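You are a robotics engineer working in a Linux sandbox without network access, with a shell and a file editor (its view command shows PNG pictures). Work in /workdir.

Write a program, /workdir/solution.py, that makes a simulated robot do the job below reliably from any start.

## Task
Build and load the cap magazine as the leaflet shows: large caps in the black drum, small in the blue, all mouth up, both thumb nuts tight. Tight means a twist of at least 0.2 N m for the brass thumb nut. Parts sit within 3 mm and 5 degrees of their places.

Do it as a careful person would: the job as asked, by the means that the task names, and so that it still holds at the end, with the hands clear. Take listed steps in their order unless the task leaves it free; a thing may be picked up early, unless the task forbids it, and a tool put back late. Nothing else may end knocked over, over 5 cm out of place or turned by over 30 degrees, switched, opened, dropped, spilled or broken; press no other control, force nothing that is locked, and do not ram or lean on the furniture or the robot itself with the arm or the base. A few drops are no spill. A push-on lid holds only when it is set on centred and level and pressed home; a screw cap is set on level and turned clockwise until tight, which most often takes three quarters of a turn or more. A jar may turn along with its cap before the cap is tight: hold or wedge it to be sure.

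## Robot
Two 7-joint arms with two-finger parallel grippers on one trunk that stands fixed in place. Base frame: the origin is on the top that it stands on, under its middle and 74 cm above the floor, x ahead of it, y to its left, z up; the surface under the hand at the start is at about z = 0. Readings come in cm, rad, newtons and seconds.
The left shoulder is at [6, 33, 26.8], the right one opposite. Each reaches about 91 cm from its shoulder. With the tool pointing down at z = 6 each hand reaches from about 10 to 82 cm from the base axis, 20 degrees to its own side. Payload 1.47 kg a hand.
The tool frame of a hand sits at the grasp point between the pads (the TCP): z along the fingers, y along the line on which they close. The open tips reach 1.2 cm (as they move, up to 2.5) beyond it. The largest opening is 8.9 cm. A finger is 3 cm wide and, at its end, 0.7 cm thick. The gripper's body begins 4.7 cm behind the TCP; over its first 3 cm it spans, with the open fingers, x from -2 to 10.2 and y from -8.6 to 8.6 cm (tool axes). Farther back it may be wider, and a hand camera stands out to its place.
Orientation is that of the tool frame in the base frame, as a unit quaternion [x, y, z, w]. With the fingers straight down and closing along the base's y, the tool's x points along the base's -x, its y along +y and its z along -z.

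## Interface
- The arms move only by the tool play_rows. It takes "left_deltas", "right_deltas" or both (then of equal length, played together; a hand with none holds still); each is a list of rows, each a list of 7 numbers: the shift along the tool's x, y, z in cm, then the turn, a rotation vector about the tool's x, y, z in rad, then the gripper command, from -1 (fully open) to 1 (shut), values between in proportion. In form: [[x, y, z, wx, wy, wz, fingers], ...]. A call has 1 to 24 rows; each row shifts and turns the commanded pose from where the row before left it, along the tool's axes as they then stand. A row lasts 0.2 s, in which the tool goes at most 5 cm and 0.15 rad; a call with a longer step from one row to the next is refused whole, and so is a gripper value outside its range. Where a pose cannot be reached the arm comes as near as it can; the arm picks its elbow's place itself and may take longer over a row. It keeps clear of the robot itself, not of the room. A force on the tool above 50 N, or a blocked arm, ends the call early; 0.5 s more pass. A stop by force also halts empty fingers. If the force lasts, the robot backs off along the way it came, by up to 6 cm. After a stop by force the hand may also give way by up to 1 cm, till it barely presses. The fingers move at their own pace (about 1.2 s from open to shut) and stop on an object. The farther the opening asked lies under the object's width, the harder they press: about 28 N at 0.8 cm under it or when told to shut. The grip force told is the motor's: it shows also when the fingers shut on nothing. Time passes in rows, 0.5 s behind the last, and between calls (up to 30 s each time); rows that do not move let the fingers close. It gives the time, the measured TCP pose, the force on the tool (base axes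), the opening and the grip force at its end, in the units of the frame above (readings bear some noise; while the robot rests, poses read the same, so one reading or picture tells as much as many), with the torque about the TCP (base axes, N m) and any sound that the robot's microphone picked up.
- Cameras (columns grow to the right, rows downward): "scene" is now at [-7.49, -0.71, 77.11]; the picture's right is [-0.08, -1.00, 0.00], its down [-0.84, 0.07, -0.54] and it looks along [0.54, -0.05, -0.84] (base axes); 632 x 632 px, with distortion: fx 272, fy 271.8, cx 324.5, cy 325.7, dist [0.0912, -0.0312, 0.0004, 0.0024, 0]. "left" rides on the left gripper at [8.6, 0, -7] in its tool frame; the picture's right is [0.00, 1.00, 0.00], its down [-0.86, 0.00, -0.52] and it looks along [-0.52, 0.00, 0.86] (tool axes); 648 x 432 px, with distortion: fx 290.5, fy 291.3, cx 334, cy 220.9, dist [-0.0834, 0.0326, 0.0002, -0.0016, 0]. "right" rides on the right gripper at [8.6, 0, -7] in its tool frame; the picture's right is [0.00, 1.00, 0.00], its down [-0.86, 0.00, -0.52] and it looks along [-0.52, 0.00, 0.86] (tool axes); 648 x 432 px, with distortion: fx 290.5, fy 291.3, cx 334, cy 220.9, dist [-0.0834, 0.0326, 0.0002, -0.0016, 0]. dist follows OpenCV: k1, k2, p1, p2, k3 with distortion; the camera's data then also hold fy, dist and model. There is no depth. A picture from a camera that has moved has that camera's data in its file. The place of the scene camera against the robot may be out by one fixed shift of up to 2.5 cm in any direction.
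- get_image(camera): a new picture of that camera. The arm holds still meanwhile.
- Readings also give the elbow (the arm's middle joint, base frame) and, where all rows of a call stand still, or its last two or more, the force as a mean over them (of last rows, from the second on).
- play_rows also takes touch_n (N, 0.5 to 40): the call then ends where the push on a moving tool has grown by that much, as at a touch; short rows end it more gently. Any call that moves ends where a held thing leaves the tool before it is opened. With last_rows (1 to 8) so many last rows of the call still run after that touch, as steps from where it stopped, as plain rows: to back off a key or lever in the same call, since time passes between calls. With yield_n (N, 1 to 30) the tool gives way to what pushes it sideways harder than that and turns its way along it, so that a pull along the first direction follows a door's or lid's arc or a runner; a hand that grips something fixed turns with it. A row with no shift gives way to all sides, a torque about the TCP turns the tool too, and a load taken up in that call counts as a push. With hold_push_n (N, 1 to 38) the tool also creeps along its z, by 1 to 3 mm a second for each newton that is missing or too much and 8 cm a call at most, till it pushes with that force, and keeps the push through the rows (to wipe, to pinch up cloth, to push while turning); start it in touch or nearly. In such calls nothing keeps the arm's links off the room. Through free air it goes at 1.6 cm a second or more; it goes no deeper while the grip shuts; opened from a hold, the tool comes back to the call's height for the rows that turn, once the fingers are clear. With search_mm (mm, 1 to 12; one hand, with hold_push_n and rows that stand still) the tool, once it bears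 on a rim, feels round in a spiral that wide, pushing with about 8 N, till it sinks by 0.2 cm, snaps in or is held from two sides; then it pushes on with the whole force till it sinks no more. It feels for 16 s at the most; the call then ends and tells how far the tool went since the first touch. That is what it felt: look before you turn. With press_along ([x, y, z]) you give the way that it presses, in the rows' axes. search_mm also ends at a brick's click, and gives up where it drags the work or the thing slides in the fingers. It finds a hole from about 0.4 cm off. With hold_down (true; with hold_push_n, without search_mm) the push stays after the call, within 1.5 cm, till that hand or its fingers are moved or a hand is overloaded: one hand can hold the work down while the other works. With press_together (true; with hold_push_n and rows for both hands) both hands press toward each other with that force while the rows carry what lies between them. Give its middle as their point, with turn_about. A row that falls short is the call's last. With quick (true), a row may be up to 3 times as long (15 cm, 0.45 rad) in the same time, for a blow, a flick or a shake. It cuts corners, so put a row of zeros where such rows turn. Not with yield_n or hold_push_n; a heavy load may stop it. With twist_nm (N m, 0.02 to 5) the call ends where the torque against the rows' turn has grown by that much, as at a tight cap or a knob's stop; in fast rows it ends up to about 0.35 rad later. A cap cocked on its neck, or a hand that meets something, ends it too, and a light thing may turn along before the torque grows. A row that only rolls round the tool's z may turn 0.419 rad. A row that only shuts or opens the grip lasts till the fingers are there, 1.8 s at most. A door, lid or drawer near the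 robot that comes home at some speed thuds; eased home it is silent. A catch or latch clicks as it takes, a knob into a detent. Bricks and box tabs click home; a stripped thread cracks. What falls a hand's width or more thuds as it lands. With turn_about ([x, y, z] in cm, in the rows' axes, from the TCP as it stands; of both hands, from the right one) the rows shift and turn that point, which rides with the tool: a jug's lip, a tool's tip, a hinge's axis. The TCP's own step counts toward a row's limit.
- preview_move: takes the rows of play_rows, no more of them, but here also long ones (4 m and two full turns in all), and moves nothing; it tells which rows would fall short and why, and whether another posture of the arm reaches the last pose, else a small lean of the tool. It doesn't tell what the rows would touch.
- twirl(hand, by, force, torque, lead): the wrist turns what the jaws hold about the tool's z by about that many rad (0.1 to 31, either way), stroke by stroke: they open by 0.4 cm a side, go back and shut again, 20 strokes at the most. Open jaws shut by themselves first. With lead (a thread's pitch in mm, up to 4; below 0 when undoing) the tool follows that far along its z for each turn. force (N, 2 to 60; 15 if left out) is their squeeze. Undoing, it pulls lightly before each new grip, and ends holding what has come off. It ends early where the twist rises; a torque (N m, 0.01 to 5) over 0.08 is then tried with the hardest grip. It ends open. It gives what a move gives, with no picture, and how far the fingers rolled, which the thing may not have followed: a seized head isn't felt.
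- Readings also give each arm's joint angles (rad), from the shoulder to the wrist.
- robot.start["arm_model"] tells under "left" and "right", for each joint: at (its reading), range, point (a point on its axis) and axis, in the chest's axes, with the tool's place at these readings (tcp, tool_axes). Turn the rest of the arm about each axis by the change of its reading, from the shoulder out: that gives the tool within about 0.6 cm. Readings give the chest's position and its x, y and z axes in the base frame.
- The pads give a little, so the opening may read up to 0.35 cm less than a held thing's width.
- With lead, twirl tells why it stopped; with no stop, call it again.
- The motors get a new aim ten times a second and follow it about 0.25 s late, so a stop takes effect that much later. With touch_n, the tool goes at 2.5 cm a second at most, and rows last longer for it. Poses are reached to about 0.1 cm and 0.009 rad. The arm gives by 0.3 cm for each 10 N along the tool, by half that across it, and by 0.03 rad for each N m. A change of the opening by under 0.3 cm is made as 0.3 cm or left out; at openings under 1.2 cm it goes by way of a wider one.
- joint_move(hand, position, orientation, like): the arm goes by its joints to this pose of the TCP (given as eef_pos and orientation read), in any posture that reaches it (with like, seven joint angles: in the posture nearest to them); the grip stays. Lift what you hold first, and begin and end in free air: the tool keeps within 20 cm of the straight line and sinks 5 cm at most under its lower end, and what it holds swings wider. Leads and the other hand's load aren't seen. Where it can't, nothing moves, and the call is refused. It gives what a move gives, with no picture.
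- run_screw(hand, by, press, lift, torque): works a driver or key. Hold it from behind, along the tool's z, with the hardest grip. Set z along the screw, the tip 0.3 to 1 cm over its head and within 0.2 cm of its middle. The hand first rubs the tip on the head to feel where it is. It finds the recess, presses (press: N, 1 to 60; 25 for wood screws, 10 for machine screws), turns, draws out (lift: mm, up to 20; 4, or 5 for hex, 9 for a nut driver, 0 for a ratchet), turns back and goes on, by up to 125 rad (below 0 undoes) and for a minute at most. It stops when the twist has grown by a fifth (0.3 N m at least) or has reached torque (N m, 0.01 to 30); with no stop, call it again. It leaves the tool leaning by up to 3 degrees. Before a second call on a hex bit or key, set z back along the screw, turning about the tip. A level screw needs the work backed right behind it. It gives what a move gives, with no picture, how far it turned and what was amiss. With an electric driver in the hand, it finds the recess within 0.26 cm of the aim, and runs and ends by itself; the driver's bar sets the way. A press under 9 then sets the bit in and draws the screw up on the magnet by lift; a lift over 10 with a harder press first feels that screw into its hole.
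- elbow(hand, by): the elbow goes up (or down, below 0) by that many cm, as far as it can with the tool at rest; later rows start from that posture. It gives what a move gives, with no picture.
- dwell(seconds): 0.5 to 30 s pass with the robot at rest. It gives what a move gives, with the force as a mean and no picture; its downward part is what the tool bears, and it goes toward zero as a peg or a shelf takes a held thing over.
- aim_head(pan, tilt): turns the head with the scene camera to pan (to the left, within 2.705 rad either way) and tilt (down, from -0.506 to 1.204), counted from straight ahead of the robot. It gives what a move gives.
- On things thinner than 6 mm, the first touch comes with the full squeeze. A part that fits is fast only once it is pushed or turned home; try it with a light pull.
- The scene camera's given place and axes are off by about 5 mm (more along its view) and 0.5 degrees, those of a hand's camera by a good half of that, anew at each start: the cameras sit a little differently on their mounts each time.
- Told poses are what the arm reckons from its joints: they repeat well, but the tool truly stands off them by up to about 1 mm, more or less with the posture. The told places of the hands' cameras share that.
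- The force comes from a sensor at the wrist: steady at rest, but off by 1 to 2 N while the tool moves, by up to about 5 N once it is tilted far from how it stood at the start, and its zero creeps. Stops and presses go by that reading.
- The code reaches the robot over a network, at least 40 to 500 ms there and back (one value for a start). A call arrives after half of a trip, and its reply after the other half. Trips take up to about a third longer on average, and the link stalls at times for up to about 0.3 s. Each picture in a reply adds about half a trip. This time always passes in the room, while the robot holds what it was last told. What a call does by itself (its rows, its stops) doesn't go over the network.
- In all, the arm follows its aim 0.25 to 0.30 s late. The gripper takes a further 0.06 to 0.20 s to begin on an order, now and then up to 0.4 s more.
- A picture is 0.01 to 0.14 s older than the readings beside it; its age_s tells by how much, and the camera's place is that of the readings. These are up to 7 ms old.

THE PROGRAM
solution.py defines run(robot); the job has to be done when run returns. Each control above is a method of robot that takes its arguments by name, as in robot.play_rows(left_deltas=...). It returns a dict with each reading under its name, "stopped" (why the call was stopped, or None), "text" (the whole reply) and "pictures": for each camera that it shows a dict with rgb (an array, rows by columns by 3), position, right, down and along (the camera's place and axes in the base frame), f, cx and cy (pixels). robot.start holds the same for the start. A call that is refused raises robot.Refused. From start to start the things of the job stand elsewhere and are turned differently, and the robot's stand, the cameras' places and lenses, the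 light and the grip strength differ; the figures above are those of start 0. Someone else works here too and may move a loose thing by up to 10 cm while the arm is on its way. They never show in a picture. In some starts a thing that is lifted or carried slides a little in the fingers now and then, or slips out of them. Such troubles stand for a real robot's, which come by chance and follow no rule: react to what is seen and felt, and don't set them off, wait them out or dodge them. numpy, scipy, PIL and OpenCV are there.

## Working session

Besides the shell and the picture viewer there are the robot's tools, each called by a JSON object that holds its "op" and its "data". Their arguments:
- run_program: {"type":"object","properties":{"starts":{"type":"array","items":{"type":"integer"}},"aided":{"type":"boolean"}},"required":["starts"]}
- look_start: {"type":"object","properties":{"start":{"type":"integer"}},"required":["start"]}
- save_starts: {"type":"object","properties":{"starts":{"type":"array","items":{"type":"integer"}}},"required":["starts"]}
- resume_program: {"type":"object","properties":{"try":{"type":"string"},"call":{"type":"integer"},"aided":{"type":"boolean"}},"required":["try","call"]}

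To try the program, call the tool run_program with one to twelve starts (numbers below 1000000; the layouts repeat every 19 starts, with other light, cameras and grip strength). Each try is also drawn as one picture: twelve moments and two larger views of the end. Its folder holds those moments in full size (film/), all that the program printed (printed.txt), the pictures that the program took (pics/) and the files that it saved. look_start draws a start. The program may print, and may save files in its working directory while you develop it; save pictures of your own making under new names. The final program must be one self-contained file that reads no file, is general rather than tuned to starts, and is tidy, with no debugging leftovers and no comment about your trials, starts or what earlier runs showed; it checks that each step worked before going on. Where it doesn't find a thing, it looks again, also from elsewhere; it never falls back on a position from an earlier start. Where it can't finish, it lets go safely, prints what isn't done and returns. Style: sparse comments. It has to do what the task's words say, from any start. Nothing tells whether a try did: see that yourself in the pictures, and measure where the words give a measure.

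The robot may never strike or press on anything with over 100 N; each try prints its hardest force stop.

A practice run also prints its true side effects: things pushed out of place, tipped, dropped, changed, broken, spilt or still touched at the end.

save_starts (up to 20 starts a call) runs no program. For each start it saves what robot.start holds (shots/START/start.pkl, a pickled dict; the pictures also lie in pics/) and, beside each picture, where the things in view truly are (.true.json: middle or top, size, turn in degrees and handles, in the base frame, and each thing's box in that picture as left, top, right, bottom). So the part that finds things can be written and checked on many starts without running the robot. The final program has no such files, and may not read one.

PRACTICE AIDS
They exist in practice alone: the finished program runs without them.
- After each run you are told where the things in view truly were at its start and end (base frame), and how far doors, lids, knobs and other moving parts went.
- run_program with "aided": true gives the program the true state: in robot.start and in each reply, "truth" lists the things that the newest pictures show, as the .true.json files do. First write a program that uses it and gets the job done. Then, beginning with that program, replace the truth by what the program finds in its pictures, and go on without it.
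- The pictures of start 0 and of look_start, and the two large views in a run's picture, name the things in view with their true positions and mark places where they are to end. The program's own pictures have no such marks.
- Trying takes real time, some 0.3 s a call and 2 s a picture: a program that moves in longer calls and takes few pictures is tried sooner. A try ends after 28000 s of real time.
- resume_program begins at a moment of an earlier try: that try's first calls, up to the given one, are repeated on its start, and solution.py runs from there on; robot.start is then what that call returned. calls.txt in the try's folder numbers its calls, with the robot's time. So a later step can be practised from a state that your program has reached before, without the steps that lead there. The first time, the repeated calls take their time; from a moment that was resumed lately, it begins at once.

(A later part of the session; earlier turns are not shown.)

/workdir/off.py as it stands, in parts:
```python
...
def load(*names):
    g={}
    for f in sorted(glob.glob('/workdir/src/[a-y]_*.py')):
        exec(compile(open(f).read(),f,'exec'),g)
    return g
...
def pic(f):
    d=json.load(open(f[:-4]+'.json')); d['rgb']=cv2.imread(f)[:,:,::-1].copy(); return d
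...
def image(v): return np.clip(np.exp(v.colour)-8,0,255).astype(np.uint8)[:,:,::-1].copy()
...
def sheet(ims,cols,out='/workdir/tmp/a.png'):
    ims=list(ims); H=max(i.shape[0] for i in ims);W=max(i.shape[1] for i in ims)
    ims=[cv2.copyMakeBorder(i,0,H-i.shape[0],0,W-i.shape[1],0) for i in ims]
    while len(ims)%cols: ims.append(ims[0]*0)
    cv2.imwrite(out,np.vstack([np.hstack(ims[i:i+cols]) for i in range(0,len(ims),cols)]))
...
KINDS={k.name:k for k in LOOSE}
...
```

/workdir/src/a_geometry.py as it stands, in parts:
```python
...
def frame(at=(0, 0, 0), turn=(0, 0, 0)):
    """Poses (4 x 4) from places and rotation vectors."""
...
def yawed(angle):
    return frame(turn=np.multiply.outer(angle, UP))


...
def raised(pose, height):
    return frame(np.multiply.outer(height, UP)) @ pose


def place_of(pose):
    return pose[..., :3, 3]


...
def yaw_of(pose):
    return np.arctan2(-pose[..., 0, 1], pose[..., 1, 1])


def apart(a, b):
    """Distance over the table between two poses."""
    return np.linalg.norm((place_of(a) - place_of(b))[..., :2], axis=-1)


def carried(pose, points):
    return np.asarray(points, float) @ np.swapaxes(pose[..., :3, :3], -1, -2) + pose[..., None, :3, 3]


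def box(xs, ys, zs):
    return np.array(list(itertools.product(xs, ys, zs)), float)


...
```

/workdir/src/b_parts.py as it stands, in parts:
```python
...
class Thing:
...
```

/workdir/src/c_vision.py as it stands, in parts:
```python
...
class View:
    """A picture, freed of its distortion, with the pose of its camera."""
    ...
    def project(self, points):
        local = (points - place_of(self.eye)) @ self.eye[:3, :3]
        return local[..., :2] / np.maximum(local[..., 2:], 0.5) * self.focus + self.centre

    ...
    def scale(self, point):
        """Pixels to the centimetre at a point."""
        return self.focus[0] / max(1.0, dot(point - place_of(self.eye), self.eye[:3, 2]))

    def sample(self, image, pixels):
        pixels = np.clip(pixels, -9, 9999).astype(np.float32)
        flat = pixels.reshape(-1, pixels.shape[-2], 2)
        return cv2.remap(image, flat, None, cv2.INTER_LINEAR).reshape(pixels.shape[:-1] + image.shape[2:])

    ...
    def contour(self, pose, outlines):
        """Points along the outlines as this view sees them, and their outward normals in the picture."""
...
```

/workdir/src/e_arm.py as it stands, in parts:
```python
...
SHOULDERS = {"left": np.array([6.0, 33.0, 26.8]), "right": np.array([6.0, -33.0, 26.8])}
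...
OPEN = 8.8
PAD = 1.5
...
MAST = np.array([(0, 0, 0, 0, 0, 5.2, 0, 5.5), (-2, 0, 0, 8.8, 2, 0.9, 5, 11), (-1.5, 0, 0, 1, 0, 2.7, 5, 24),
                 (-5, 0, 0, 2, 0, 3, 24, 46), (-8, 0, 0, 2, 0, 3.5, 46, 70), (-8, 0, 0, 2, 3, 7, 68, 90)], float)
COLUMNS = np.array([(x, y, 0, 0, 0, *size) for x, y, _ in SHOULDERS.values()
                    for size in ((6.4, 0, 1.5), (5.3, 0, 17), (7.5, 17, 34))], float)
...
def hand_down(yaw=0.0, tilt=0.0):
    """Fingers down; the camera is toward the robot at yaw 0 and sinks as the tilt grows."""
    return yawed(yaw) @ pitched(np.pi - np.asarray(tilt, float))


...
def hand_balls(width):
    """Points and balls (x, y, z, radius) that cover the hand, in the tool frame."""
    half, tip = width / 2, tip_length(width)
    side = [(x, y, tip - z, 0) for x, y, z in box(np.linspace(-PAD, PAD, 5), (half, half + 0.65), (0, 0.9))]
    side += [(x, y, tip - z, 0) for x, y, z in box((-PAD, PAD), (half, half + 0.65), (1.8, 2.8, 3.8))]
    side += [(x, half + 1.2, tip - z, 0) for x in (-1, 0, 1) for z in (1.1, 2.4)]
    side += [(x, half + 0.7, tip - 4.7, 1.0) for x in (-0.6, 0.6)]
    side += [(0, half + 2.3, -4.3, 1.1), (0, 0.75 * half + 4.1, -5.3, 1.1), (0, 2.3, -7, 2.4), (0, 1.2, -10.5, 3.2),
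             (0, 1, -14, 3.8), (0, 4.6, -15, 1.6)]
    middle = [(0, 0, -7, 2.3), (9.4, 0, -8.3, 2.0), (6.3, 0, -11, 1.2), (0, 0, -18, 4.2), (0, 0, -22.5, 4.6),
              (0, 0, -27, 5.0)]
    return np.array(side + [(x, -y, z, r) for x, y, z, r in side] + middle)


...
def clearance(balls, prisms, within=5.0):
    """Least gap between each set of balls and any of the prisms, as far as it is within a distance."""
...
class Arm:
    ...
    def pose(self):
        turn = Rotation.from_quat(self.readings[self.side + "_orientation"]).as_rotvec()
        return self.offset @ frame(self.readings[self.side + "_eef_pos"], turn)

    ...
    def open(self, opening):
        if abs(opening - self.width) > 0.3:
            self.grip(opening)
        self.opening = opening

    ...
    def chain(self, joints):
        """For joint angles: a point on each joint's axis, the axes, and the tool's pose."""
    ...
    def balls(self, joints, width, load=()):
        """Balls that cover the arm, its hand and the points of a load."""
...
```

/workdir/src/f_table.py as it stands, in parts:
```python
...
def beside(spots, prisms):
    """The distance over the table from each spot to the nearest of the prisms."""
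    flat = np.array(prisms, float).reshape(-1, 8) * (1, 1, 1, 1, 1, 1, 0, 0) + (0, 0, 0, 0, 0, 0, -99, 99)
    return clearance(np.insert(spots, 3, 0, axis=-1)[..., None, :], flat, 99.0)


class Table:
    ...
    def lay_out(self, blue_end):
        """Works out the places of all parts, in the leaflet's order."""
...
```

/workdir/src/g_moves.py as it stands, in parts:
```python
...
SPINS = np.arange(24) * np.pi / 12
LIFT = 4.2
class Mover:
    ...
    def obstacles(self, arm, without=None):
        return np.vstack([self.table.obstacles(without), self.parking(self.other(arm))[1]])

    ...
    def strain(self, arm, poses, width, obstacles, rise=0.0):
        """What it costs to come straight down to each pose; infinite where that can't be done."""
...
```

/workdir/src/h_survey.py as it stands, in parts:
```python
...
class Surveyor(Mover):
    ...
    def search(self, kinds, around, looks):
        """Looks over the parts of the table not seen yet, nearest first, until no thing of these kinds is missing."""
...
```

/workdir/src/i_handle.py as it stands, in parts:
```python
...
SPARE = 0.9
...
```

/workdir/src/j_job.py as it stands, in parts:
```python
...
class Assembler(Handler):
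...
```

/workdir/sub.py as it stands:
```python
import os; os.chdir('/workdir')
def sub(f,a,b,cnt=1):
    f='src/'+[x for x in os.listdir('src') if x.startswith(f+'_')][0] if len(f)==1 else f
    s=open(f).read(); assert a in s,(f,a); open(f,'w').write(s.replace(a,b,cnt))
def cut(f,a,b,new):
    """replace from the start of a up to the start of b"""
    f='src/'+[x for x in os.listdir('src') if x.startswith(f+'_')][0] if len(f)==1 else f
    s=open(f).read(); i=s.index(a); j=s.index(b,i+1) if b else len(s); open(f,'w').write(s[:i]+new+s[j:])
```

```bash
cd /workdir && cat tmp/mock.py
```

```text
# kinematic mock: python tmp/mock.py layouts(comma) [drop probability] [seed] [v]
import sys, pickle, glob, time, traceback, io, os
import numpy as np
G={}
for f in sorted(glob.glob('/workdir/src/[a-y]_*.py')): exec(compile(open(f).read(),f,'exec'),G)
globals().update({k:v for k,v in G.items() if not k.startswith('__')})
np.set_printoptions(precision=2,suppress=True,linewidth=170)
L=pickle.load(open('/workdir/tmp/layouts.pkl','rb')); KINDS={k.name:k for k in LOOSE}
V=len(sys.argv)>4
def say(*a):
    if V: print(*a)
GRAY=np.full((432,648,3),(120,130,135),np.uint8)
class Robot:
    class Refused(Exception): pass
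    def __init__(s,n,p,seed):
        st=pickle.load(open(f'/workdir/shots/{n}/start.pkl','rb')); st.pop('pictures',None)
        s.start=st; s.p=p; s.rng=np.random.default_rng(seed+100*n); s.t=0; s.calls=0
        s.kin={h:Arm(s,h,{}) for h in SHOULDERS}
        s.q={h:np.array(st[h+'_joint angles']) for h in SHOULDERS}; s.w={h:8.8 for h in SHOULDERS}
        s.world=Table(L[n]['bench'],L[n]['leaflet']); s.world.loose=[Thing(KINDS[k],P.copy()) for k,P in L[n]['things']]; s.world.lay_out(1)
        s.held=None; s.events=[]; s.mingap=9; s.cpu=time.process_time(); s.think=0
    def tool(s,h): return s.kin[h].chain(s.q[h])[2]
    def reply(s,stopped=None,**more):
        out=dict(stopped=stopped,time_s=s.t,**more); s.calls+=1; s.t+=0.5
        for h in SHOULDERS:
            T=s.tool(h); out.update({h+'_eef_pos':place_of(T).tolist(),h+'_orientation':Rotation.from_matrix(T[:3,:3]).as_quat().tolist(),h+'_width':s.w[h],h+'_joint angles':s.q[h].tolist()})
        s.cpu=time.process_time(); return out
    def enter(s): s.think+=time.process_time()-s.cpu
    def check(s,h,path):
        o='left' if h=='right' else 'right'
        ob=np.array([(x,y,0,0,0,r,z-r,z+r) for x,y,z,r in s.kin[o].balls(s.q[o],8.8) if r>1.5])
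        g=Mover.gaps(s.kin[h],path,s.w[h],np.vstack([s.world.obstacles(),ob])).min()
        if g<-0.12 and s.held is None or g<-0.5: s.events.append(f'COLLISION {g:.2f} {h} at {place_of(s.tool(h))}'); say(s.events[-1])
    def settle(s,th,fell=False):
        for seat in s.world.seats:
            if seat.kind is th.kind and not seat.filled and apart(seat.pose,th.pose)<.25 and th.pose[2,3]<seat.mouth and th.upright: seat.filled=True; return
        c=th.middle; k=th.kind
        if fell: c=c+np.r_[s.rng.normal(0,1.2,2),0]
        if fell and k in CAPS or abs(th.pose[2,2])<.5:
            hd=s.rng.uniform(0,7) if fell else np.arctan2(th.pose[1,2],th.pose[0,2]); P=frame((0,0,k.radius))@yawed(hd)@pitched(np.pi/2)@frame((0,0,-k.height/2))
        elif th.pose[2,2]>0: P=yawed(yaw_of(th.pose))
        else: P=frame((0,0,k.height))@pitched(np.pi)
        for i in range(300):
            at=c*(1,1,0)+np.r_[s.rng.normal(0,.05*i,2),0]; pts=carried(frame(at)@P,k.shell)
            if beside(pts,s.world.obstacles()).min()>(.05 if fell else -.1): th.pose=frame(at)@P; break
            if k in CAPS and beside(at,prisms_of(BASE,s.world.bench))<0 and beside(pts,[p for m in s.world.mounted for p in prisms_of(m.kind,m.pose)]+[(*place_of(p)[:2],0,0,0,.8,0,0) for p in s.world.posts]).min()>0.05:
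                th.pose=frame(at+1.4*UP)@P; break
        if not fell and i>0: s.events.append(f'bad set-down {k.name}')
        s.world.loose.append(th)
    def fingers(s,h,g):
        want=4.44*(1-g)-.04; T=s.tool(h)
        if s.held and s.held[0]==h:
            if want>s.w[h]+.1: th=s.held[1]; th.pose=T@s.held[2]; s.held=None; s.settle(th); s.w[h]=want; s.t+=.5
            return
        if want<s.w[h]-.1:
            for th in s.world.loose:
                m=carried(np.linalg.inv(T),[th.middle])[0]
                if abs(m[0])<2.3 and abs(m[1])<.5 and -1<m[2]<3.6:
                    wd=th.kind.height if abs(dot(th.pose[:3,2],T[:3,1]))>.7 else th.kind.width
                    if want<wd: s.world.loose.remove(th); s.held=(h,th,np.linalg.inv(T)@th.pose); s.w[h]=wd-.03; s.t+=.7; s.fuse=s.rng.integers(2,14) if s.rng.random()<s.p else -1; return
        s.t+=abs(want-s.w[h])/7; s.w[h]=want
    def slip(s,h):
        if s.held and s.held[0]==h:
            s.fuse-=1
            if s.fuse==0:
                th=s.held[1]; th.pose=s.tool(h)@s.held[2]; s.held=None; s.settle(th,True); s.w[h]=th.kind.width-.9; s.events.append('drop '+th.kind.name); say('   DROP',th.kind.name,th.middle); return True
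    def play_rows(s,left_deltas=None,right_deltas=None,**o):
        s.enter(); h='left' if left_deltas else 'right'; rows=np.array(left_deltas or right_deltas)
        if len(rows)>24 or np.linalg.norm(rows[:,:3],axis=1).max()>5 or np.linalg.norm(rows[:,3:6],axis=1).max()>.15: raise s.Refused('row too long')
        T=s.tool(h); path=[]; stopped=None
        for r in rows:
            s.fingers(h,r[6]); new=T@frame(r[:3],r[3:6]); s.t+=max(.2,np.linalg.norm(r[:3])/2.5*('touch_n' in o))
            if 'touch_n' in o and s.held and Thing(s.held[1].kind,new@s.held[2]).bottom<-.12: stopped='force on the tool changed'; break
            q=s.kin[h].track(s.q[h],np.concatenate([line(T,new,1.0),[new]]))
            if q is None: s.events.append(f'SHORT {h} {place_of(new)}'); say(s.events[-1]); break
            s.q[h]=q[-1]; T=new; path.append(q[-1])
            if np.linalg.norm(r[:3])>.3 and s.slip(h): stopped='the held thing left the tool'; break
        if path: s.check(h,np.array(path))
        return s.reply(stopped)
    def joint_move(s,hand,position,orientation,like):
        s.enter(); goal=frame(position,Rotation.from_quat(orientation).as_rotvec()); q=s.kin[hand].track(np.array(like),[goal]*4)
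        if q is None or s.rng.random()<.03: raise s.Refused('no way')
        if s.table_known: s.check(hand,np.linspace(s.q[hand],q[-1],20))
        s.t+=1+abs(q[-1]-s.q[hand]).max(); s.q[hand]=q[-1]; return s.reply()
    table_known=False
    def twirl(s,hand,by,**o):
        s.enter(); T=s.tool(hand); s.q[hand]=s.kin[hand].track(s.q[hand],[raised(T,4.6-(T@s.held[2])[2,3])]*3)[-1]
        s.fingers(hand,.07); s.t+=130; return s.reply('the twist at the wrist rose')
    def get_image(s,camera):
        s.enter(); E=s.tool(camera)@frame(CAMERA); R=E[:3,:3]; s.t+=.3
        return s.reply(pictures={camera:dict(rgb=GRAY,f=290.,fy=290.,cx=330.,cy=220.,dist=[0]*5,position=place_of(E),right=R@(0,1,0),down=R@unit(np.array((-.86,0,-.52))),along=R@unit(np.array((-.52,0,.86))))})
R=None
def visible(view,t):
    ray=t.middle-place_of(view.eye)
    return np.linalg.norm(ray)<52 and ray@view.eye[:3,2]>3 and view.sample(view.open,view.project(carried(t.pose,t.kind.body))).mean()>.6
G['find_things']=lambda view,kinds,floor:[Thing(t.kind,t.pose.copy(),.6) for t in R.world.loose if t.kind in kinds and visible(view,t) and floor(view.project(t.middle)) is not None and (floor(view.project(t.middle))>0)!=t.on_table]
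def fake_refine(view,thing):
    c=[t for t in R.world.loose if t.kind is thing.kind and np.linalg.norm(t.middle-thing.middle)<.3]
    return (c[0].pose.copy(),.8) if c else (thing.pose,.1)
G['refine']=fake_refine; G['fit_held']=lambda v,k,p:p
G['sits']=lambda v,seat,*a:any(s.filled and s.kind is seat.kind and apart(s.pose,seat.pose)<.1 for s in R.world.seats)
View.discount=lambda s,o:None
Table.is_gone=staticmethod(lambda view,t:visible(view,t) and not any(x.kind is t.kind and np.linalg.norm(x.middle-t.middle)<.5 for x in R.world.loose))
def fb(s): R.table_known=True; return Table(R.world.bench,R.world.bench@R.world.leaflet)
Surveyor.find_bench=fb; Surveyor.read_labels=lambda s,v:1
View.fit=lambda s,pose,*a,**k:(pose,.9,1)
G['find_screws']=lambda v,b:[(i,p) for i,p in enumerate(carried(b,SCREWS))]
G['calibrate']=lambda sights,b:(b,{h:(np.eye(4),np.eye(4)) for h in SHOULDERS},.1)
def trace(cls,name,f):
    old=getattr(cls,name)
    def g(*a,**k):
        r=old(*a,**k); f(r,*a); return r
    setattr(cls,name,g)
PL=[]
trace(Handler,'take',lambda r,j,th,*a:(PL.append((r.cost,th.kind.name,r.end is None)),say(f't={R.t:.0f} take',th.kind.name,th.middle,r.arm.side,f'cost {r.cost:.1f} tilt {np.degrees(np.arccos(min(1,-r.grasp[2,2]))):.0f}','RESCUE %.1f'%r.turn if r.end is None else '')))
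_init=Trouble.__init__
def ti(s,m): _init(s,m); say('   trouble:',m)
Trouble.__init__=ti
def one(n,p,seed):
    global R
    R=Robot(n,p,seed); job=Assembler(R); PL.clear(); t0=time.time()
    try: job.work()
    except Trouble as e: job.troubles.append('FATAL '+str(e))
    except Exception: traceback.print_exc()
    job.withdraw()
    import collections
    print(n,'OK  ' if all(s.filled for s in R.world.seats) else 'FAIL '+str([s.kind.name for s in R.world.seats if not s.filled][:1]),f't={R.t:.0f} think={R.think:.0f} calls={R.calls} takes={len(PL)} rescues={sum(p[2] for p in PL)} maxcost={max([p[0] for p in PL] or [0]):.1f}',dict(collections.Counter(t[:50] for t in job.troubles if 'left the tool' not in t)),[e for e in R.events if not e.startswith('drop')][:4],'drops',sum(e.startswith('drop') for e in R.events),flush=True)
    return job
if __name__=='__main__':
    ns=range(19) if sys.argv[1]=='all' else [int(x) for x in sys.argv[1].split(',')]
    for n in ns: one(n,float(sys.argv[2]) if len(sys.argv)>2 else 0,int(sys.argv[3]) if len(sys.argv)>3 else 0)
```

```bash
cd /workdir && cat > tmp/hb.py <<'EOF'
import sys; sys.path.insert(0,'/workdir')
from off import *
H=pickle.load(open('runs/014_start5/hand.pkl','rb'))
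fs=sorted(glob.glob('runs/014_start5/pics/0[12]*_right.png'))
ims=[]
for (P,q),f in zip(H,fs):
    v=View(pic(f)); im=image(v)
    im=np.clip(255*(im/255.)**0.6,0,255).astype(np.uint8)
    c=v.project(carried(P,[(0,0,-11)]))[0]; half=190; size=600; s=size/2/half
    M=np.array([[s,0,size/2-s*c[0]],[0,s,size/2-s*c[1]]])
    im=cv2.warpAffine(im,M,(size,size),flags=cv2.INTER_CUBIC)
    B=hand_balls(2.2)
    for x,y,z,r in B:
        w=carried(P,[(x,y,z)])[0]; p=(v.project(w)-c)*s+size/2
        cv2.circle(im,tuple(int(a) for a in p),max(1,int(r*v.scale(w)*s)),(0,255,0),1,cv2.LINE_AA)
    ims.append(im)
sheet(ims,3)
EOF
python tmp/hb.py
```

```text
(no output)
```

View /workdir/tmp/a.png

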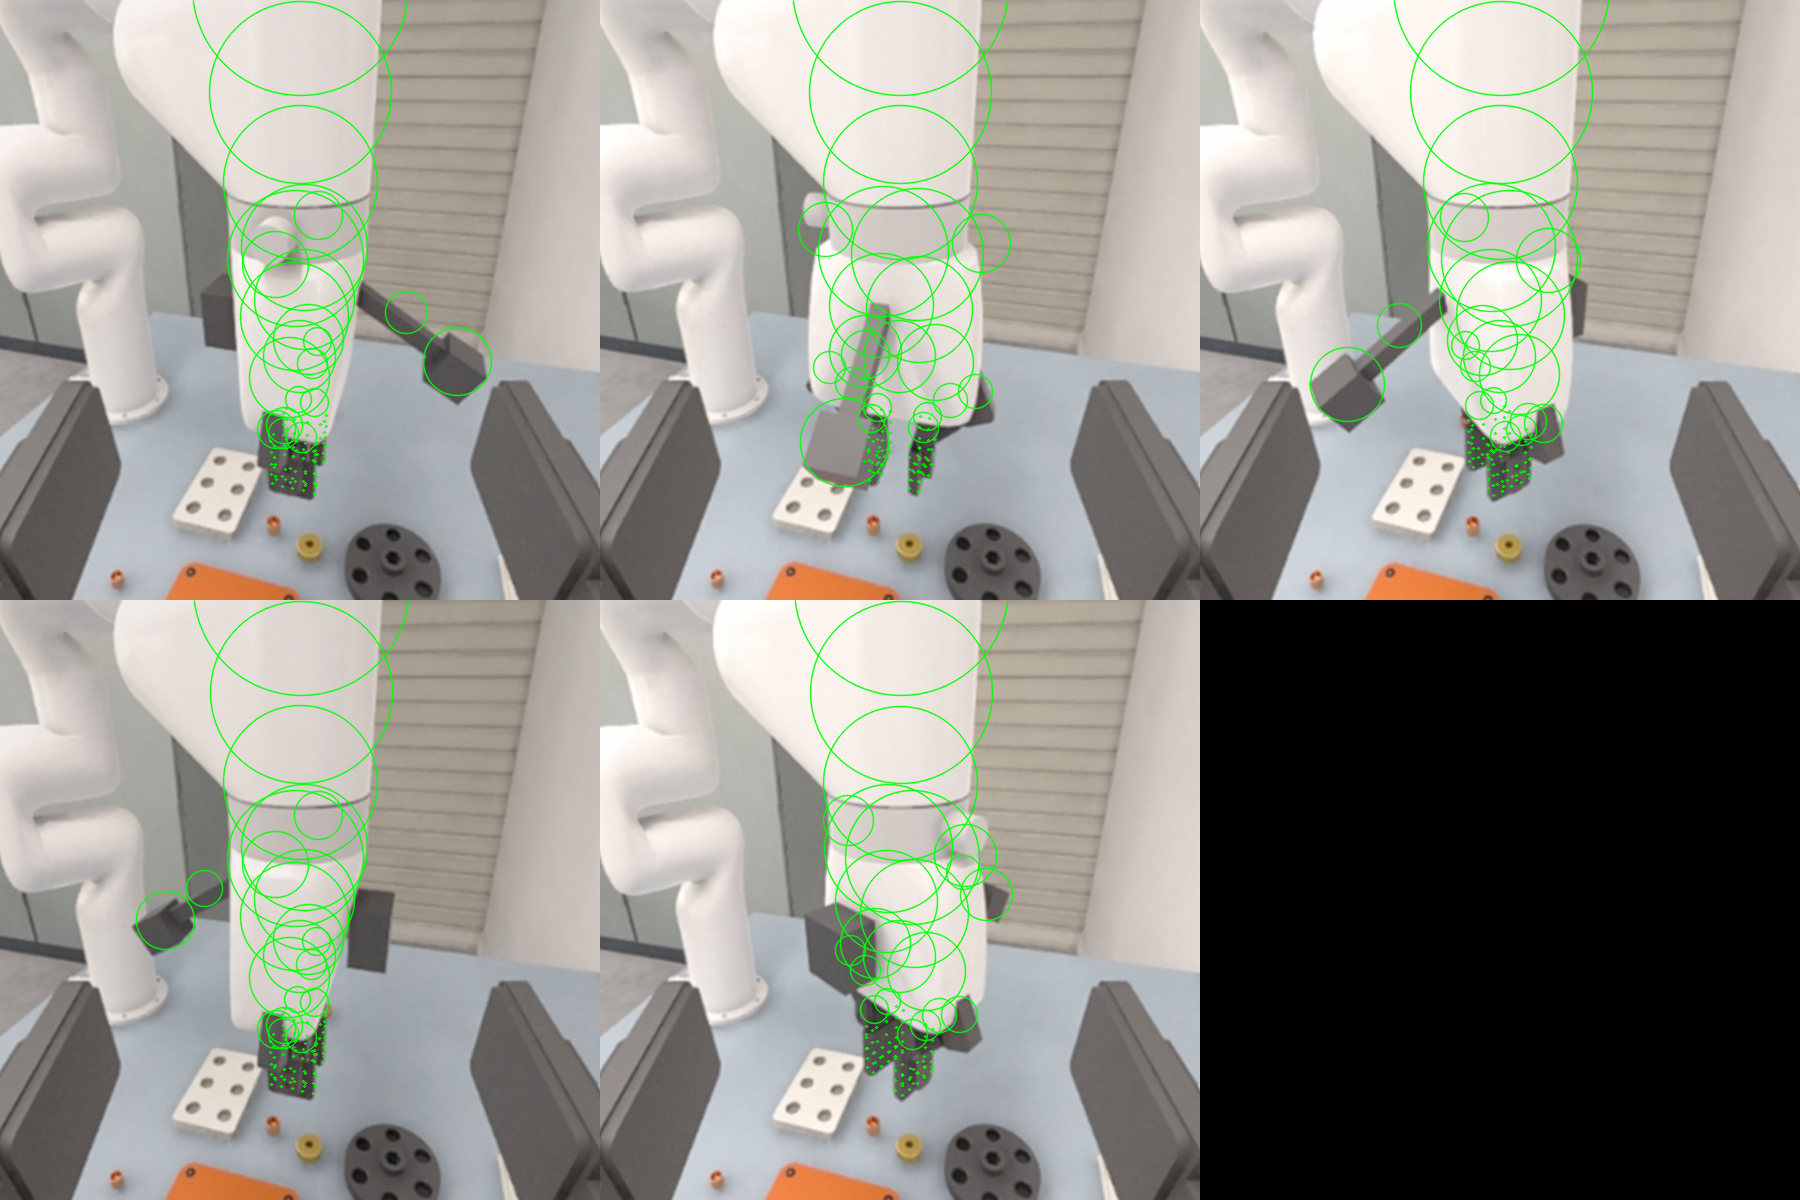

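```bash
cd /workdir && cat > tmp/hb2.py <<'EOF'
import sys; sys.path.insert(0,'/workdir')
from off import *
H=pickle.load(open('runs/014_start5/hand.pkl','rb'))
fs=sorted(glob.glob('runs/014_start5/pics/0[12]*_right.png'))
V=[View(pic(f)) for f in fs]
def px(i,x,y):
    P=H[i][0]; v=V[i]; c=v.project(carried(P,[(0,0,-11)]))[0]; s=600/2/190
    return (np.array([x%600,y%600])-300)/s+c
# fit box by dark silhouettes
best=None
def score(b):
    tot=0
    for (P,q),v in zip(H,V):
        cl=box((b[0],-2.5),(-b[1],b[1]),(b[2],b[3]))
        pts,n=v.contour(P,[cl]); keep=pts[:,0]<-3.8
        pix=v.project(carried(P,pts[keep])); n=n[keep]
        g=v.colour[...,1]
        tot+=(v.sample(g,pix+1.2*n)-v.sample(g,pix-1.2*n)).clip(-.3,.6).sum()/len(pts)
    return tot
r=max(((score(b),b) for b in itertools.product(np.arange(-6.5,-4.4,.25),np.arange(1,3.1,.25),np.arange(-9,-6,.5),np.arange(-14,-10.5,.5))),key=lambda x:x[0])
print(r); b=r[1]
ims=[]
for (P,q),v in zip(H,V):
    im=image(v); im=np.clip(255*(im/255.)**0.6,0,255).astype(np.uint8)
    c=v.project(carried(P,[(0,0,-8)]))[0]; half=120; size=480; s=size/2/half
    M=np.array([[s,0,size/2-s*c[0]],[0,s,size/2-s*c[1]]])
    im=cv2.warpAffine(im,M,(size,size),flags=cv2.INTER_CUBIC)
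    for cl,col in ((box((b[0],-2.5),(-b[1],b[1]),(b[2],b[3])),(0,255,0)),(box((-2,2),(-4.4,4.4),(-4.7,)),(0,0,255)),(box((-3.4,3.4),(-4.4,4.4),(-12,)),(255,0,0))):
        for w in carried(P,cl):
            p=(v.project(w)-c)*s+size/2
            cv2.circle(im,tuple(int(a) for a in p),3,col,-1,cv2.LINE_AA)
    ims.append(im)
sheet(ims,3)
EOF
python tmp/hb2.py; python - <<'EOF'
import pickle,collections,re
P=pickle.load(open('/workdir/runs/014_start5/probes.pkl','rb'))
print(len(P))
print(collections.Counter(re.sub(r'[-\d.]+','#',p[4])[:230] for p in P).most_common(12))
EOF
```

```text
(np.float32(0.6480788), (np.float64(-5.75), np.float64(1.75), np.float64(-8.0), np.float64(-11.5)))
140
[('every row is in reach', 105), ('left hand would fall short: row # (row #: the arm would meet the other arm; short by # cm and # rad; no clear posture reaches the last pose from here; it does with the tool turned by [#, #, #] rad about the base axes)', 4), ('right hand would fall short: row # (row #: the arm would meet the other arm; short by # cm and # rad; no clear posture reaches the last pose from here; it does with the tool turned by [#, #, #] rad about the base axes)', 3), ("right hand would fall short: row # (row #: the arm would meet the robot's body; short by # cm and # rad; no clear posture reaches the last pose from here; it does with the tool turned by [#, #, #] rad about the base axes)", 3), ("left hand would fall short: row # (row #: the arm would meet the robot's body; short by # cm and # rad; no clear posture reaches the last pose from here)", 3), ('left hand would fall short: row #, #, # (row #: the arm would meet the other arm; short by # cm and # rad; no clear posture reaches the last pose from here; it does with the tool turned by [#, #, #] rad about the base axes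)', 3), ('right hand would fall short: row #, #, # (row #: the arm would meet the other arm; short by # cm and # rad; no clear posture reaches the last pose from here)', 2), ('right hand would fall short: row #, # (row #: the arm would meet the other arm; short by # cm and # rad; no clear posture reaches the last pose from here; it does with the tool turned by [#, #, #] rad about the base axes)', 2), ("left hand would fall short: row # (row #: the arm would meet the robot's body; short by # cm and # rad; no clear posture reaches the last pose from here; it does with the tool turned by [#, #, #] rad about the base axes)", 2), ('right hand would fall short: row #, #, #, #, # (row #: the arm would meet the other arm; short by # cm and # rad; another posture of the arm reaches the last pose)', 1), ("right hand would fall short: row #, # (row #: the arm would meet the robot's body; short by # cm and # rad; no clear posture reaches the last pose from here; it does with the tool turned by [#, #, #] rad about the base axes)", 1), ('right hand would fall short: row #, #, # (row #: the arm would meet the other arm; short by # cm and # rad; no clear posture reaches the last pose from here; it does with the tool turned by [#, #, #] rad about the base axes)', 1)]
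```

View /workdir/tmp/a.png

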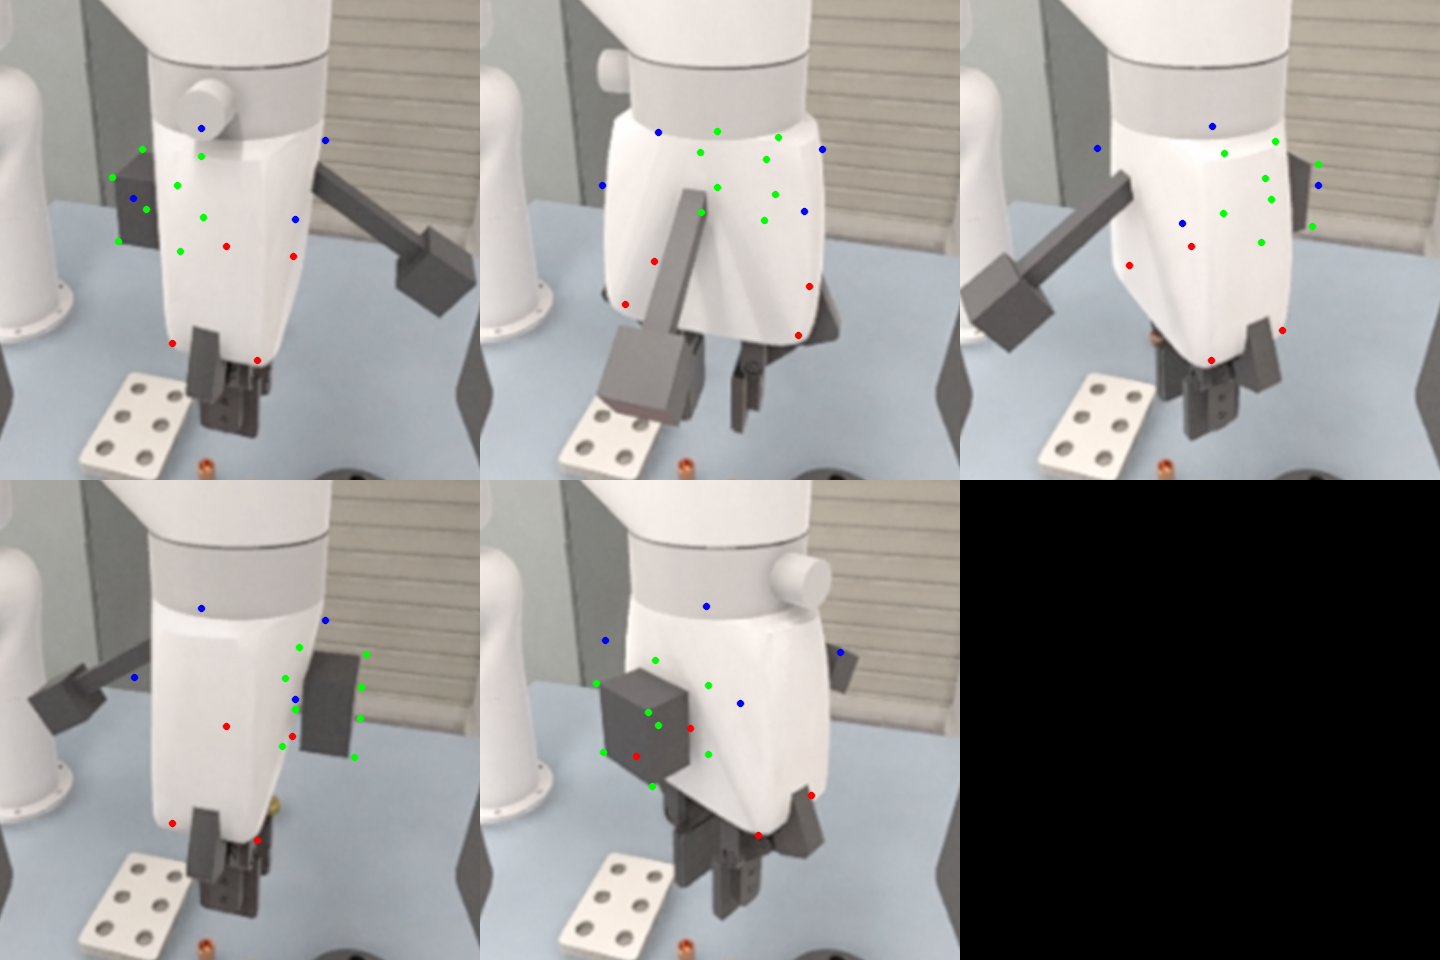

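```bash
cd /workdir && cat > tmp/pr.py <<'EOF'
import sys,re; sys.path.insert(0,'/workdir')
from off import *
P=pickle.load(open('runs/014_start5/probes.pkl','rb'))
class R: start=pickle.load(open('shots/5/start.pkl','rb'))
A={h:Arm(R,h,{}) for h in SHOULDERS}
rows=[]
for side,T,path,oq,text,n in P:
    o='left' if side=='right' else 'right'
    other=np.vstack([[(x,y,0,0,0,r+2,z-r-1,z+r+1) for x,y,z,r in A[o].balls(oq,OPEN) if r>1.5],COLUMNS[:3] if o=='left' else COLUMNS[3:]])
    B=A[side].balls(path[-1],2.2)
    gm=clearance(B[None],MAST,20)[0]; go=clearance(B[None],other,20)[0]
    why='ok' if 'every' in text else 'body' if 'body' in text else 'other' if 'other arm' in text else 'x'
    m=re.search(r'short by ([\d.]+) cm',text)
    rows.append((why,gm,go,side,T,m and m.group(1),path[-1]))
for why in ('body','other','x'):
    for r in sorted([r for r in rows if r[0]==why],key=lambda r:r[1 if why=='body' else 2]): print(why,'gm %.1f go %.1f'%(r[1],r[2]),r[3][0],place_of(r[4]).round(0),'yaw %.0f'%np.degrees(yaw_of(r[4])),'tilt %.0f'%np.degrees(np.arcsin(-r[4][2,0])),r[5])
print('ok mast',np.sort([r[1] for r in rows if r[0]=='ok'])[:30])
print('ok other',np.sort([r[2] for r in rows if r[0]=='ok'])[:30])
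EOF
python tmp/pr.py
```

```text
body gm -0.7 go 16.2 l [1. 6. 8.] yaw -145 tilt 0 2.5
body gm 1.3 go 0.1 l [ 13. -17.   8.] yaw -165 tilt -40 1.0
body gm 1.5 go -0.0 r [11. 23.  3.] yaw -158 tilt -32 4.3
body gm 2.3 go 0.3 l [  9. -24.   3.] yaw 133 tilt -23 2.5
body gm 2.6 go -0.1 r [22. 30.  3.] yaw -148 tilt -49 3.3
body gm 4.0 go 0.7 r [-1. 24.  8.] yaw -30 tilt -40 2.1
body gm 8.1 go 3.8 r [20. 34.  3.] yaw 107 tilt 23 0.9
body gm 8.6 go 1.0 l [ 11. -25.   8.] yaw -144 tilt 23 1.7
body gm 12.3 go -0.9 l [ 11. -24.   8.] yaw 31 tilt -40 0.7
body gm 12.4 go -0.4 r [18. 27.  3.] yaw -50 tilt -11 3.1
body gm 12.8 go 1.1 r [15. 30.  8.] yaw -180 tilt 32 1.1
other gm 12.0 go -0.8 l [ 13. -32.   8.] yaw -164 tilt 32 0.6
other gm 2.6 go -0.7 l [ -0. -12.   8.] yaw 122 tilt 23 0.8
other gm 4.4 go -0.7 r [ 8. 21.  3.] yaw 161 tilt 0 1.7
other gm 5.6 go -0.3 r [ 7. 23.  3.] yaw 163 tilt 11 0.7
other gm 4.1 go -0.0 r [10. 17.  3.] yaw 139 tilt -11 2.2
other gm -0.5 go 0.1 l [  2. -23.   3.] yaw 171 tilt -11 3.6
other gm 16.2 go 0.2 l [ 17. -30.   8.] yaw 8 tilt -40 0.8
other gm 16.5 go 0.2 r [17. 30.  8.] yaw -41 tilt -40 0.4
other gm 10.7 go 0.4 r [13. 22.  3.] yaw -140 tilt 23 0.5
other gm 4.8 go 0.6 l [  8. -20.   8.] yaw 22 tilt 0 2.3
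other gm 0.7 go 1.1 l [  4. -23.   3.] yaw -41 tilt 23 0.7
other gm 1.6 go 1.2 l [  4. -15.   3.] yaw 69 tilt 11 1.8
other gm 2.0 go 1.2 r [ 2. 10.  8.] yaw 47 tilt -32 2.9
other gm 9.1 go 1.2 l [ 17. -23.   8.] yaw 137 tilt 0 4.2
other gm 4.1 go 1.3 l [  1. -20.   8.] yaw 14 tilt -23 2.1
other gm 8.3 go 1.5 r [23. 20.  8.] yaw 175 tilt -23 1.1
other gm 1.6 go 1.7 l [11. -5.  8.] yaw 84 tilt 32 0.9
other gm 7.6 go 1.8 r [10. 17.  3.] yaw -142 tilt 11 3.4
other gm 8.8 go 2.2 l [ 18. -34.   8.] yaw -143 tilt 11 1.3
other gm 1.3 go 2.3 r [ 2. 21.  3.] yaw 130 tilt 11 0.9
other gm 11.8 go 2.4 l [ 23. -26.   8.] yaw -15 tilt 11 1.5
other gm 9.1 go 3.2 l [ 24. -22.   8.] yaw -158 tilt -11 2.0
other gm 10.7 go 3.4 r [18. 21.  8.] yaw 50 tilt 0 1.2
other gm 9.9 go 4.1 l [ 19. -32.   3.] yaw -156 tilt 11 1.0
ok mast [-0.31 -0.25 -0.13  0.12  0.29  0.49  0.59  0.6   0.77  0.83  0.87  0.88  0.96  0.97  1.57  1.58  1.61  1.75  2.13  2.29  2.35  2.49  2.5   2.56  3.09  3.35  3.38  3.43
  3.46  3.65]
ok other [1.01 1.67 2.04 2.27 2.81 2.88 2.97 3.32 3.42 3.63 4.82 5.06 5.57 5.6  6.14 6.35 7.07 7.18 7.4  7.42 7.54 7.67 8.05 8.59 8.77 8.78 8.92 8.98 9.01 9.81]
```

```bash
cd /workdir && cat > tmp/pr2.py <<'EOF'
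import sys,re; sys.path.insert(0,'/workdir')
from off import *
P=pickle.load(open('runs/014_start5/probes.pkl','rb'))
class R: start=pickle.load(open('shots/5/start.pkl','rb'))
A={h:Arm(R,h,{}) for h in SHOULDERS}
def segd(p,a,b):
    t=np.clip((p-a)@(b-a)/((b-a)@(b-a)),0,1); return np.linalg.norm(p-(a+t[...,None]*(b-a)),axis=-1)
D=[]
for side,T,path,oq,text,n in P:
    o='left' if side=='right' else 'right'
    why='ok' if 'every' in text else 'body' if 'body' in text else 'other'
    pts,ax,tool=A[side].chain(path[-1]); op,oa,ot=A[o].chain(oq)
    m=re.search(r'short by ([\d.]+) cm',text)
    S=SHOULDERS[o]
    mine={'tcp':place_of(tool),'h-8':carried(tool,[(0,0,-8)])[0],'fl':carried(tool,[(0,0,-15)])[0],'j7':carried(tool,[(0,0,-24.7)])[0],'wr':pts[4],'cam':carried(tool,[(9.4,0,-8.3)])[0],'fore':(pts[4]+pts[3])/2,'elb':pts[3]}
    col={k:segd(v,S*(1,1,0),S) for k,v in mine.items()}; up={k:segd(v,S,op[2]) for k,v in mine.items()}
    D.append((why,side,col,up,m and float(m.group(1)),T))
print('op',op.round(0).tolist())
print('        ',list(mine))
for why in ('body','other','ok'):
    for d in sorted([d for d in D if d[0]==why],key=lambda d:min(min(d[2].values()),min(d[3].values())))[:26 if why!='ok' else 16]:
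        print(f'{why:5}',d[1][0],d[4],'col',np.array(list(d[2].values()))[:6].round(0).astype(int),'up',np.array(list(d[3].values()))[2:7].round(0).astype(int))
EOF
python tmp/pr2.py
```

```text
op [[6.0, -33.0, 27.0], [6.0, -33.0, 27.0], [-1.0, -19.0, 52.0], [1.0, -23.0, 55.0], [16.0, -54.0, 64.0], [16.0, -54.0, 64.0], [20.0, -61.0, 54.0]]
         ['tcp', 'h-8', 'fl', 'j7', 'wr', 'cam', 'fore', 'elb']
body  r 3.1 col [13 15 16 18 22  7] up [18 18 21 15 29]
body  l 2.5 col [ 9 11 13 16 21  8] up [16 14 20 15 26]
body  l 0.7 col [10 15 19 25 25  9] up [21 25 24 11 30]
body  l 1.7 col [ 9 12 15 19 22 21] up [16 18 19 26 27]
body  r 1.1 col [ 9 13 17 22 22 21] up [18 22 21 27 27]
body  r 4.3 col [11 11 13 16 20 12] up [17 15 18 17 25]
body  r 3.3 col [16 13 11 13 18 16] up [18 15 18 20 24]
body  r 2.1 col [12 12 14 19 22 12] up [16 18 19 14 27]
body  l 1.0 col [18 15 14 14 19 19] up [16 12 14 20 23]
body  r 0.9 col [14 15 17 19 19 20] up [19 19 19 28 25]
body  l 2.5 col [40 40 40 40 47 45] up [37 32 39 45 47]
other l 0.6 col [ 7 11 15 20 19 19] up [16 20 19 26 26]
other l 3.6 col [10 11 12 14 18  9] up [15 11 15 16 22]
other l 0.8 col [22 19 16 13 21 11] up [17  9 15 19 25]
other l 0.8 col [11 17 21 27 26 10] up [23 27 26 12 30]
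other r 0.4 col [11 16 21 27 25 10] up [22 27 25 12 32]
other l 1.8 col [18 17 16 14 21 10] up [18 12 17 20 25]
other l 2.3 col [13 13 13 14 22 12] up [14 10 17 16 26]
other l 0.7 col [10 13 15 19 22 21] up [18 17 19 29 25]
other r 0.7 col [10 11 12 13 20 18] up [15 12 18 25 26]
other r 1.7 col [12 12 12 12 20 19] up [15 11 17 24 25]
other r 2.2 col [16 15 14 13 20 23] up [17 11 17 27 26]
other l 1.3 col [12 13 14 17 17 21] up [15 17 16 25 23]
other l 1.5 col [19 18 17 16 21 12] up [17 15 20 18 27]
other r 0.9 col [13 14 14 16 23 21] up [17 14 21 27 27]
other r 2.9 col [23 20 17 14 21 27] up [18 13 17 27 25]
other l 1.0 col [13 14 16 18 18 23] up [18 18 18 29 24]
other r 1.1 col [22 19 17 15 22 26] up [18 13 19 27 27]
other r 0.5 col [13 13 14 15 18 17] up [17 15 17 26 25]
other l 0.9 col [28 24 20 16 23 16] up [21 14 18 23 27]
other l 2.1 col [14 14 15 17 23 16] up [16 14 19 18 27]
other r 3.4 col [16 16 15 15 21 15] up [18 14 19 23 27]
other l 4.2 col [15 15 15 16 21 18] up [16 14 18 21 26]
other l 2.0 col [21 19 18 17 22 28] up [19 16 20 30 26]
other r 1.2 col [17 17 17 18 24 20] up [18 16 21 23 29]
ok    l None col [11 14 16 20 21 22] up [19 20 21 30 27]
ok    l None col [17 18 20 22 23 11] up [22 22 23 17 29]
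ok    r None col [15 19 22 27 27 11] up [25 27 27 16 32]
ok    r None col [11 16 19 24 25 24] up [20 24 23 29 30]
ok    r None col [14 19 23 29 28 12] up [24 29 27 14 32]
ok    l None col [13 15 18 23 24 12] up [19 23 23 14 29]
ok    r None col [13 18 23 30 29 13] up [26 30 29 17 32]
ok    r None col [30 25 20 15 21 31] up [22 14 17 32 27]
ok    r None col [15 16 18 20 25 25] up [17 14 20 28 27]
ok    l None col [17 17 17 17 23 20] up [19 14 20 24 27]
ok    l None col [16 21 25 31 30 15] up [26 30 28 16 33]
ok    l None col [18 18 18 18 25 22] up [20 15 21 27 27]
ok    r None col [20 23 26 30 32 16] up [26 28 28 18 34]
ok    l None col [17 17 17 18 22 18] up [19 18 21 22 28]
ok    l None col [21 22 23 25 28 17] up [23 24 26 19 32]
ok    r None col [19 20 20 22 26 17] up [21 21 23 19 30]
```

```bash
cd /workdir
python - <<'EOF'
from sub import *
sub('e','''             (0, 1, -14, 3.8), (0, 4.6, -15, 1.6)]
    middle = [(0, 0, -7, 2.3), (9.4, 0, -8.3, 2.0), (6.3, 0, -11, 1.2), (0, 0, -18, 4.2), (0, 0, -22.5, 4.6),
              (0, 0, -27, 5.0)]''','''             (0, 1, -14, 3.8), (0, 4.6, -15, 1.6), (-1.1, 3.9, -5.5, 1), (1.1, 3.9, -5.5, 1), (-5.3, 1.3, -8.3, 0.4)]
    middle = [(0, 0, -7, 2.3), (9.4, 0, -8.3, 2.0), (6.3, 0, -11, 1.2), (-3.8, 0, -9.9, 2.0), (0, 0, -18, 4.2),
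              (0, 0, -22.5, 4.6), (0, 0, -27, 5.0)]''')
EOF
cat > tmp/fb.py <<'EOF'
import sys; sys.path.insert(0,'/workdir')
from off import *
L=pickle.load(open('tmp/layouts.pkl','rb'))
for n in range(19):
    class R: start=pickle.load(open(f'shots/{n}/start.pkl','rb'))
    job=Assembler(R); tb=job.table=Table(L[n]['bench'],L[n]['leaflet']); tb.loose=[Thing(KINDS[k],P.copy()) for k,P in L[n]['things'] if 'drum' not in k and k!='large cap']; tb.lay_out(1)
    for s in tb.seats[:2]: s.filled=True
    out=[]
    for seat in tb.seats[2:14]:
        k=seat.kind; best=np.inf
        hold=frame((0,0,k.floor))@hand_down(0,-(np.pi/2-0.16))@frame((PAD,0,-2.5))
        hold=frame((0.25,0,0))@hold
        puts=raised(seat.pose,2.9-k.floor-seat.pose[2,3])@yawed(SPINS)@hold
        c=[job.strain(a,puts,k.width+SPARE,job.obstacles(a),3) for a in job.arms]
        out.append(int(np.isfinite(c).sum())); seat.filled=True
    # option A: share of random spots/headings near base
    rng=np.random.default_rng(0); sp=tb.spots[(apart(frame(tb.spots),tb.bench)<30)&(beside(tb.spots,tb.obstacles())>1.2)]
    sp=sp[rng.choice(len(sp),40)]
    hold=frame((0,0,.1))@hand_down(0,-1.08)@frame((PAD,0,-2.5))
    picks=(frame(sp)[:,None]@yawed(SPINS)@hold).reshape(-1,4,4)
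    ok=np.isfinite([job.strain(a,picks,2.5,job.obstacles(a),LIFT) for a in job.arms]).any(0)
    print(n,place_of(tb.bench)[:2].round(0),out,'A share %.2f'%ok.mean())
EOF
python tmp/fb.py
```

```text
0 [48. -0.] [2, 0, 5, 0, 2, 0, 2, 1, 3, 2, 3, 1] A share 0.22
1 [ 30. -18.] [1, 0, 0, 0, 0, 0, 0, 1, 0, 5, 0, 3] A share 0.19
2 [ 35. -13.] [1, 2, 0, 0, 0, 0, 1, 2, 2, 4, 3, 4] A share 0.23
3 [35.  2.] [1, 2, 4, 2, 2, 1, 0, 1, 4, 2, 2, 2] A share 0.21
4 [35. -3.] [2, 2, 4, 2, 1, 1, 1, 1, 5, 2, 3, 3] A share 0.21
5 [35. -3.] [1, 2, 4, 1, 2, 0, 1, 2, 5, 2, 3, 1] A share 0.21
6 [35. -8.] [1, 2, 1, 1, 0, 0, 2, 2, 1, 3, 2, 3] A share 0.24
7 [35.  7.] [1, 2, 4, 3, 2, 1, 0, 1, 2, 1, 1, 0] A share 0.18
8 [59. -0.] [0, 0, 2, 0, 0, 0, 1, 1, 3, 2, 5, 3] A share 0.19
9 [52.  0.] [3, 0, 6, 1, 3, 1, 1, 0, 3, 0, 4, 1] A share 0.22
10 [35. -8.] [1, 3, 2, 2, 0, 0, 1, 2, 2, 3, 1, 3] A share 0.26
11 [35. -3.] [1, 1, 2, 2, 2, 1, 1, 2, 5, 2, 3, 3] A share 0.23
12 [30. -3.] [1, 0, 0, 0, 0, 0, 0, 0, 1, 1, 0, 1] A share 0.14
13 [52.  0.] [3, 1, 5, 3, 3, 2, 1, 1, 2, 0, 4, 1] A share 0.20
14 [35. -8.] [0, 2, 2, 2, 1, 0, 2, 1, 4, 2, 4, 1] A share 0.21
15 [30. -3.] [1, 0, 0, 0, 0, 0, 0, 0, 1, 0, 0, 0] A share 0.19
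16 [35.  7.] [3, 1, 4, 2, 2, 2, 0, 2, 0, 2, 0, 0] A share 0.19
17 [ 35. -13.] [1, 2, 0, 0, 0, 0, 0, 1, 2, 3, 3, 2] A share 0.17
18 [ 35. -23.] [0, 0, 0, 0, 0, 0, 0, 0, 0, 2, 0, 2] A share 0.23
```

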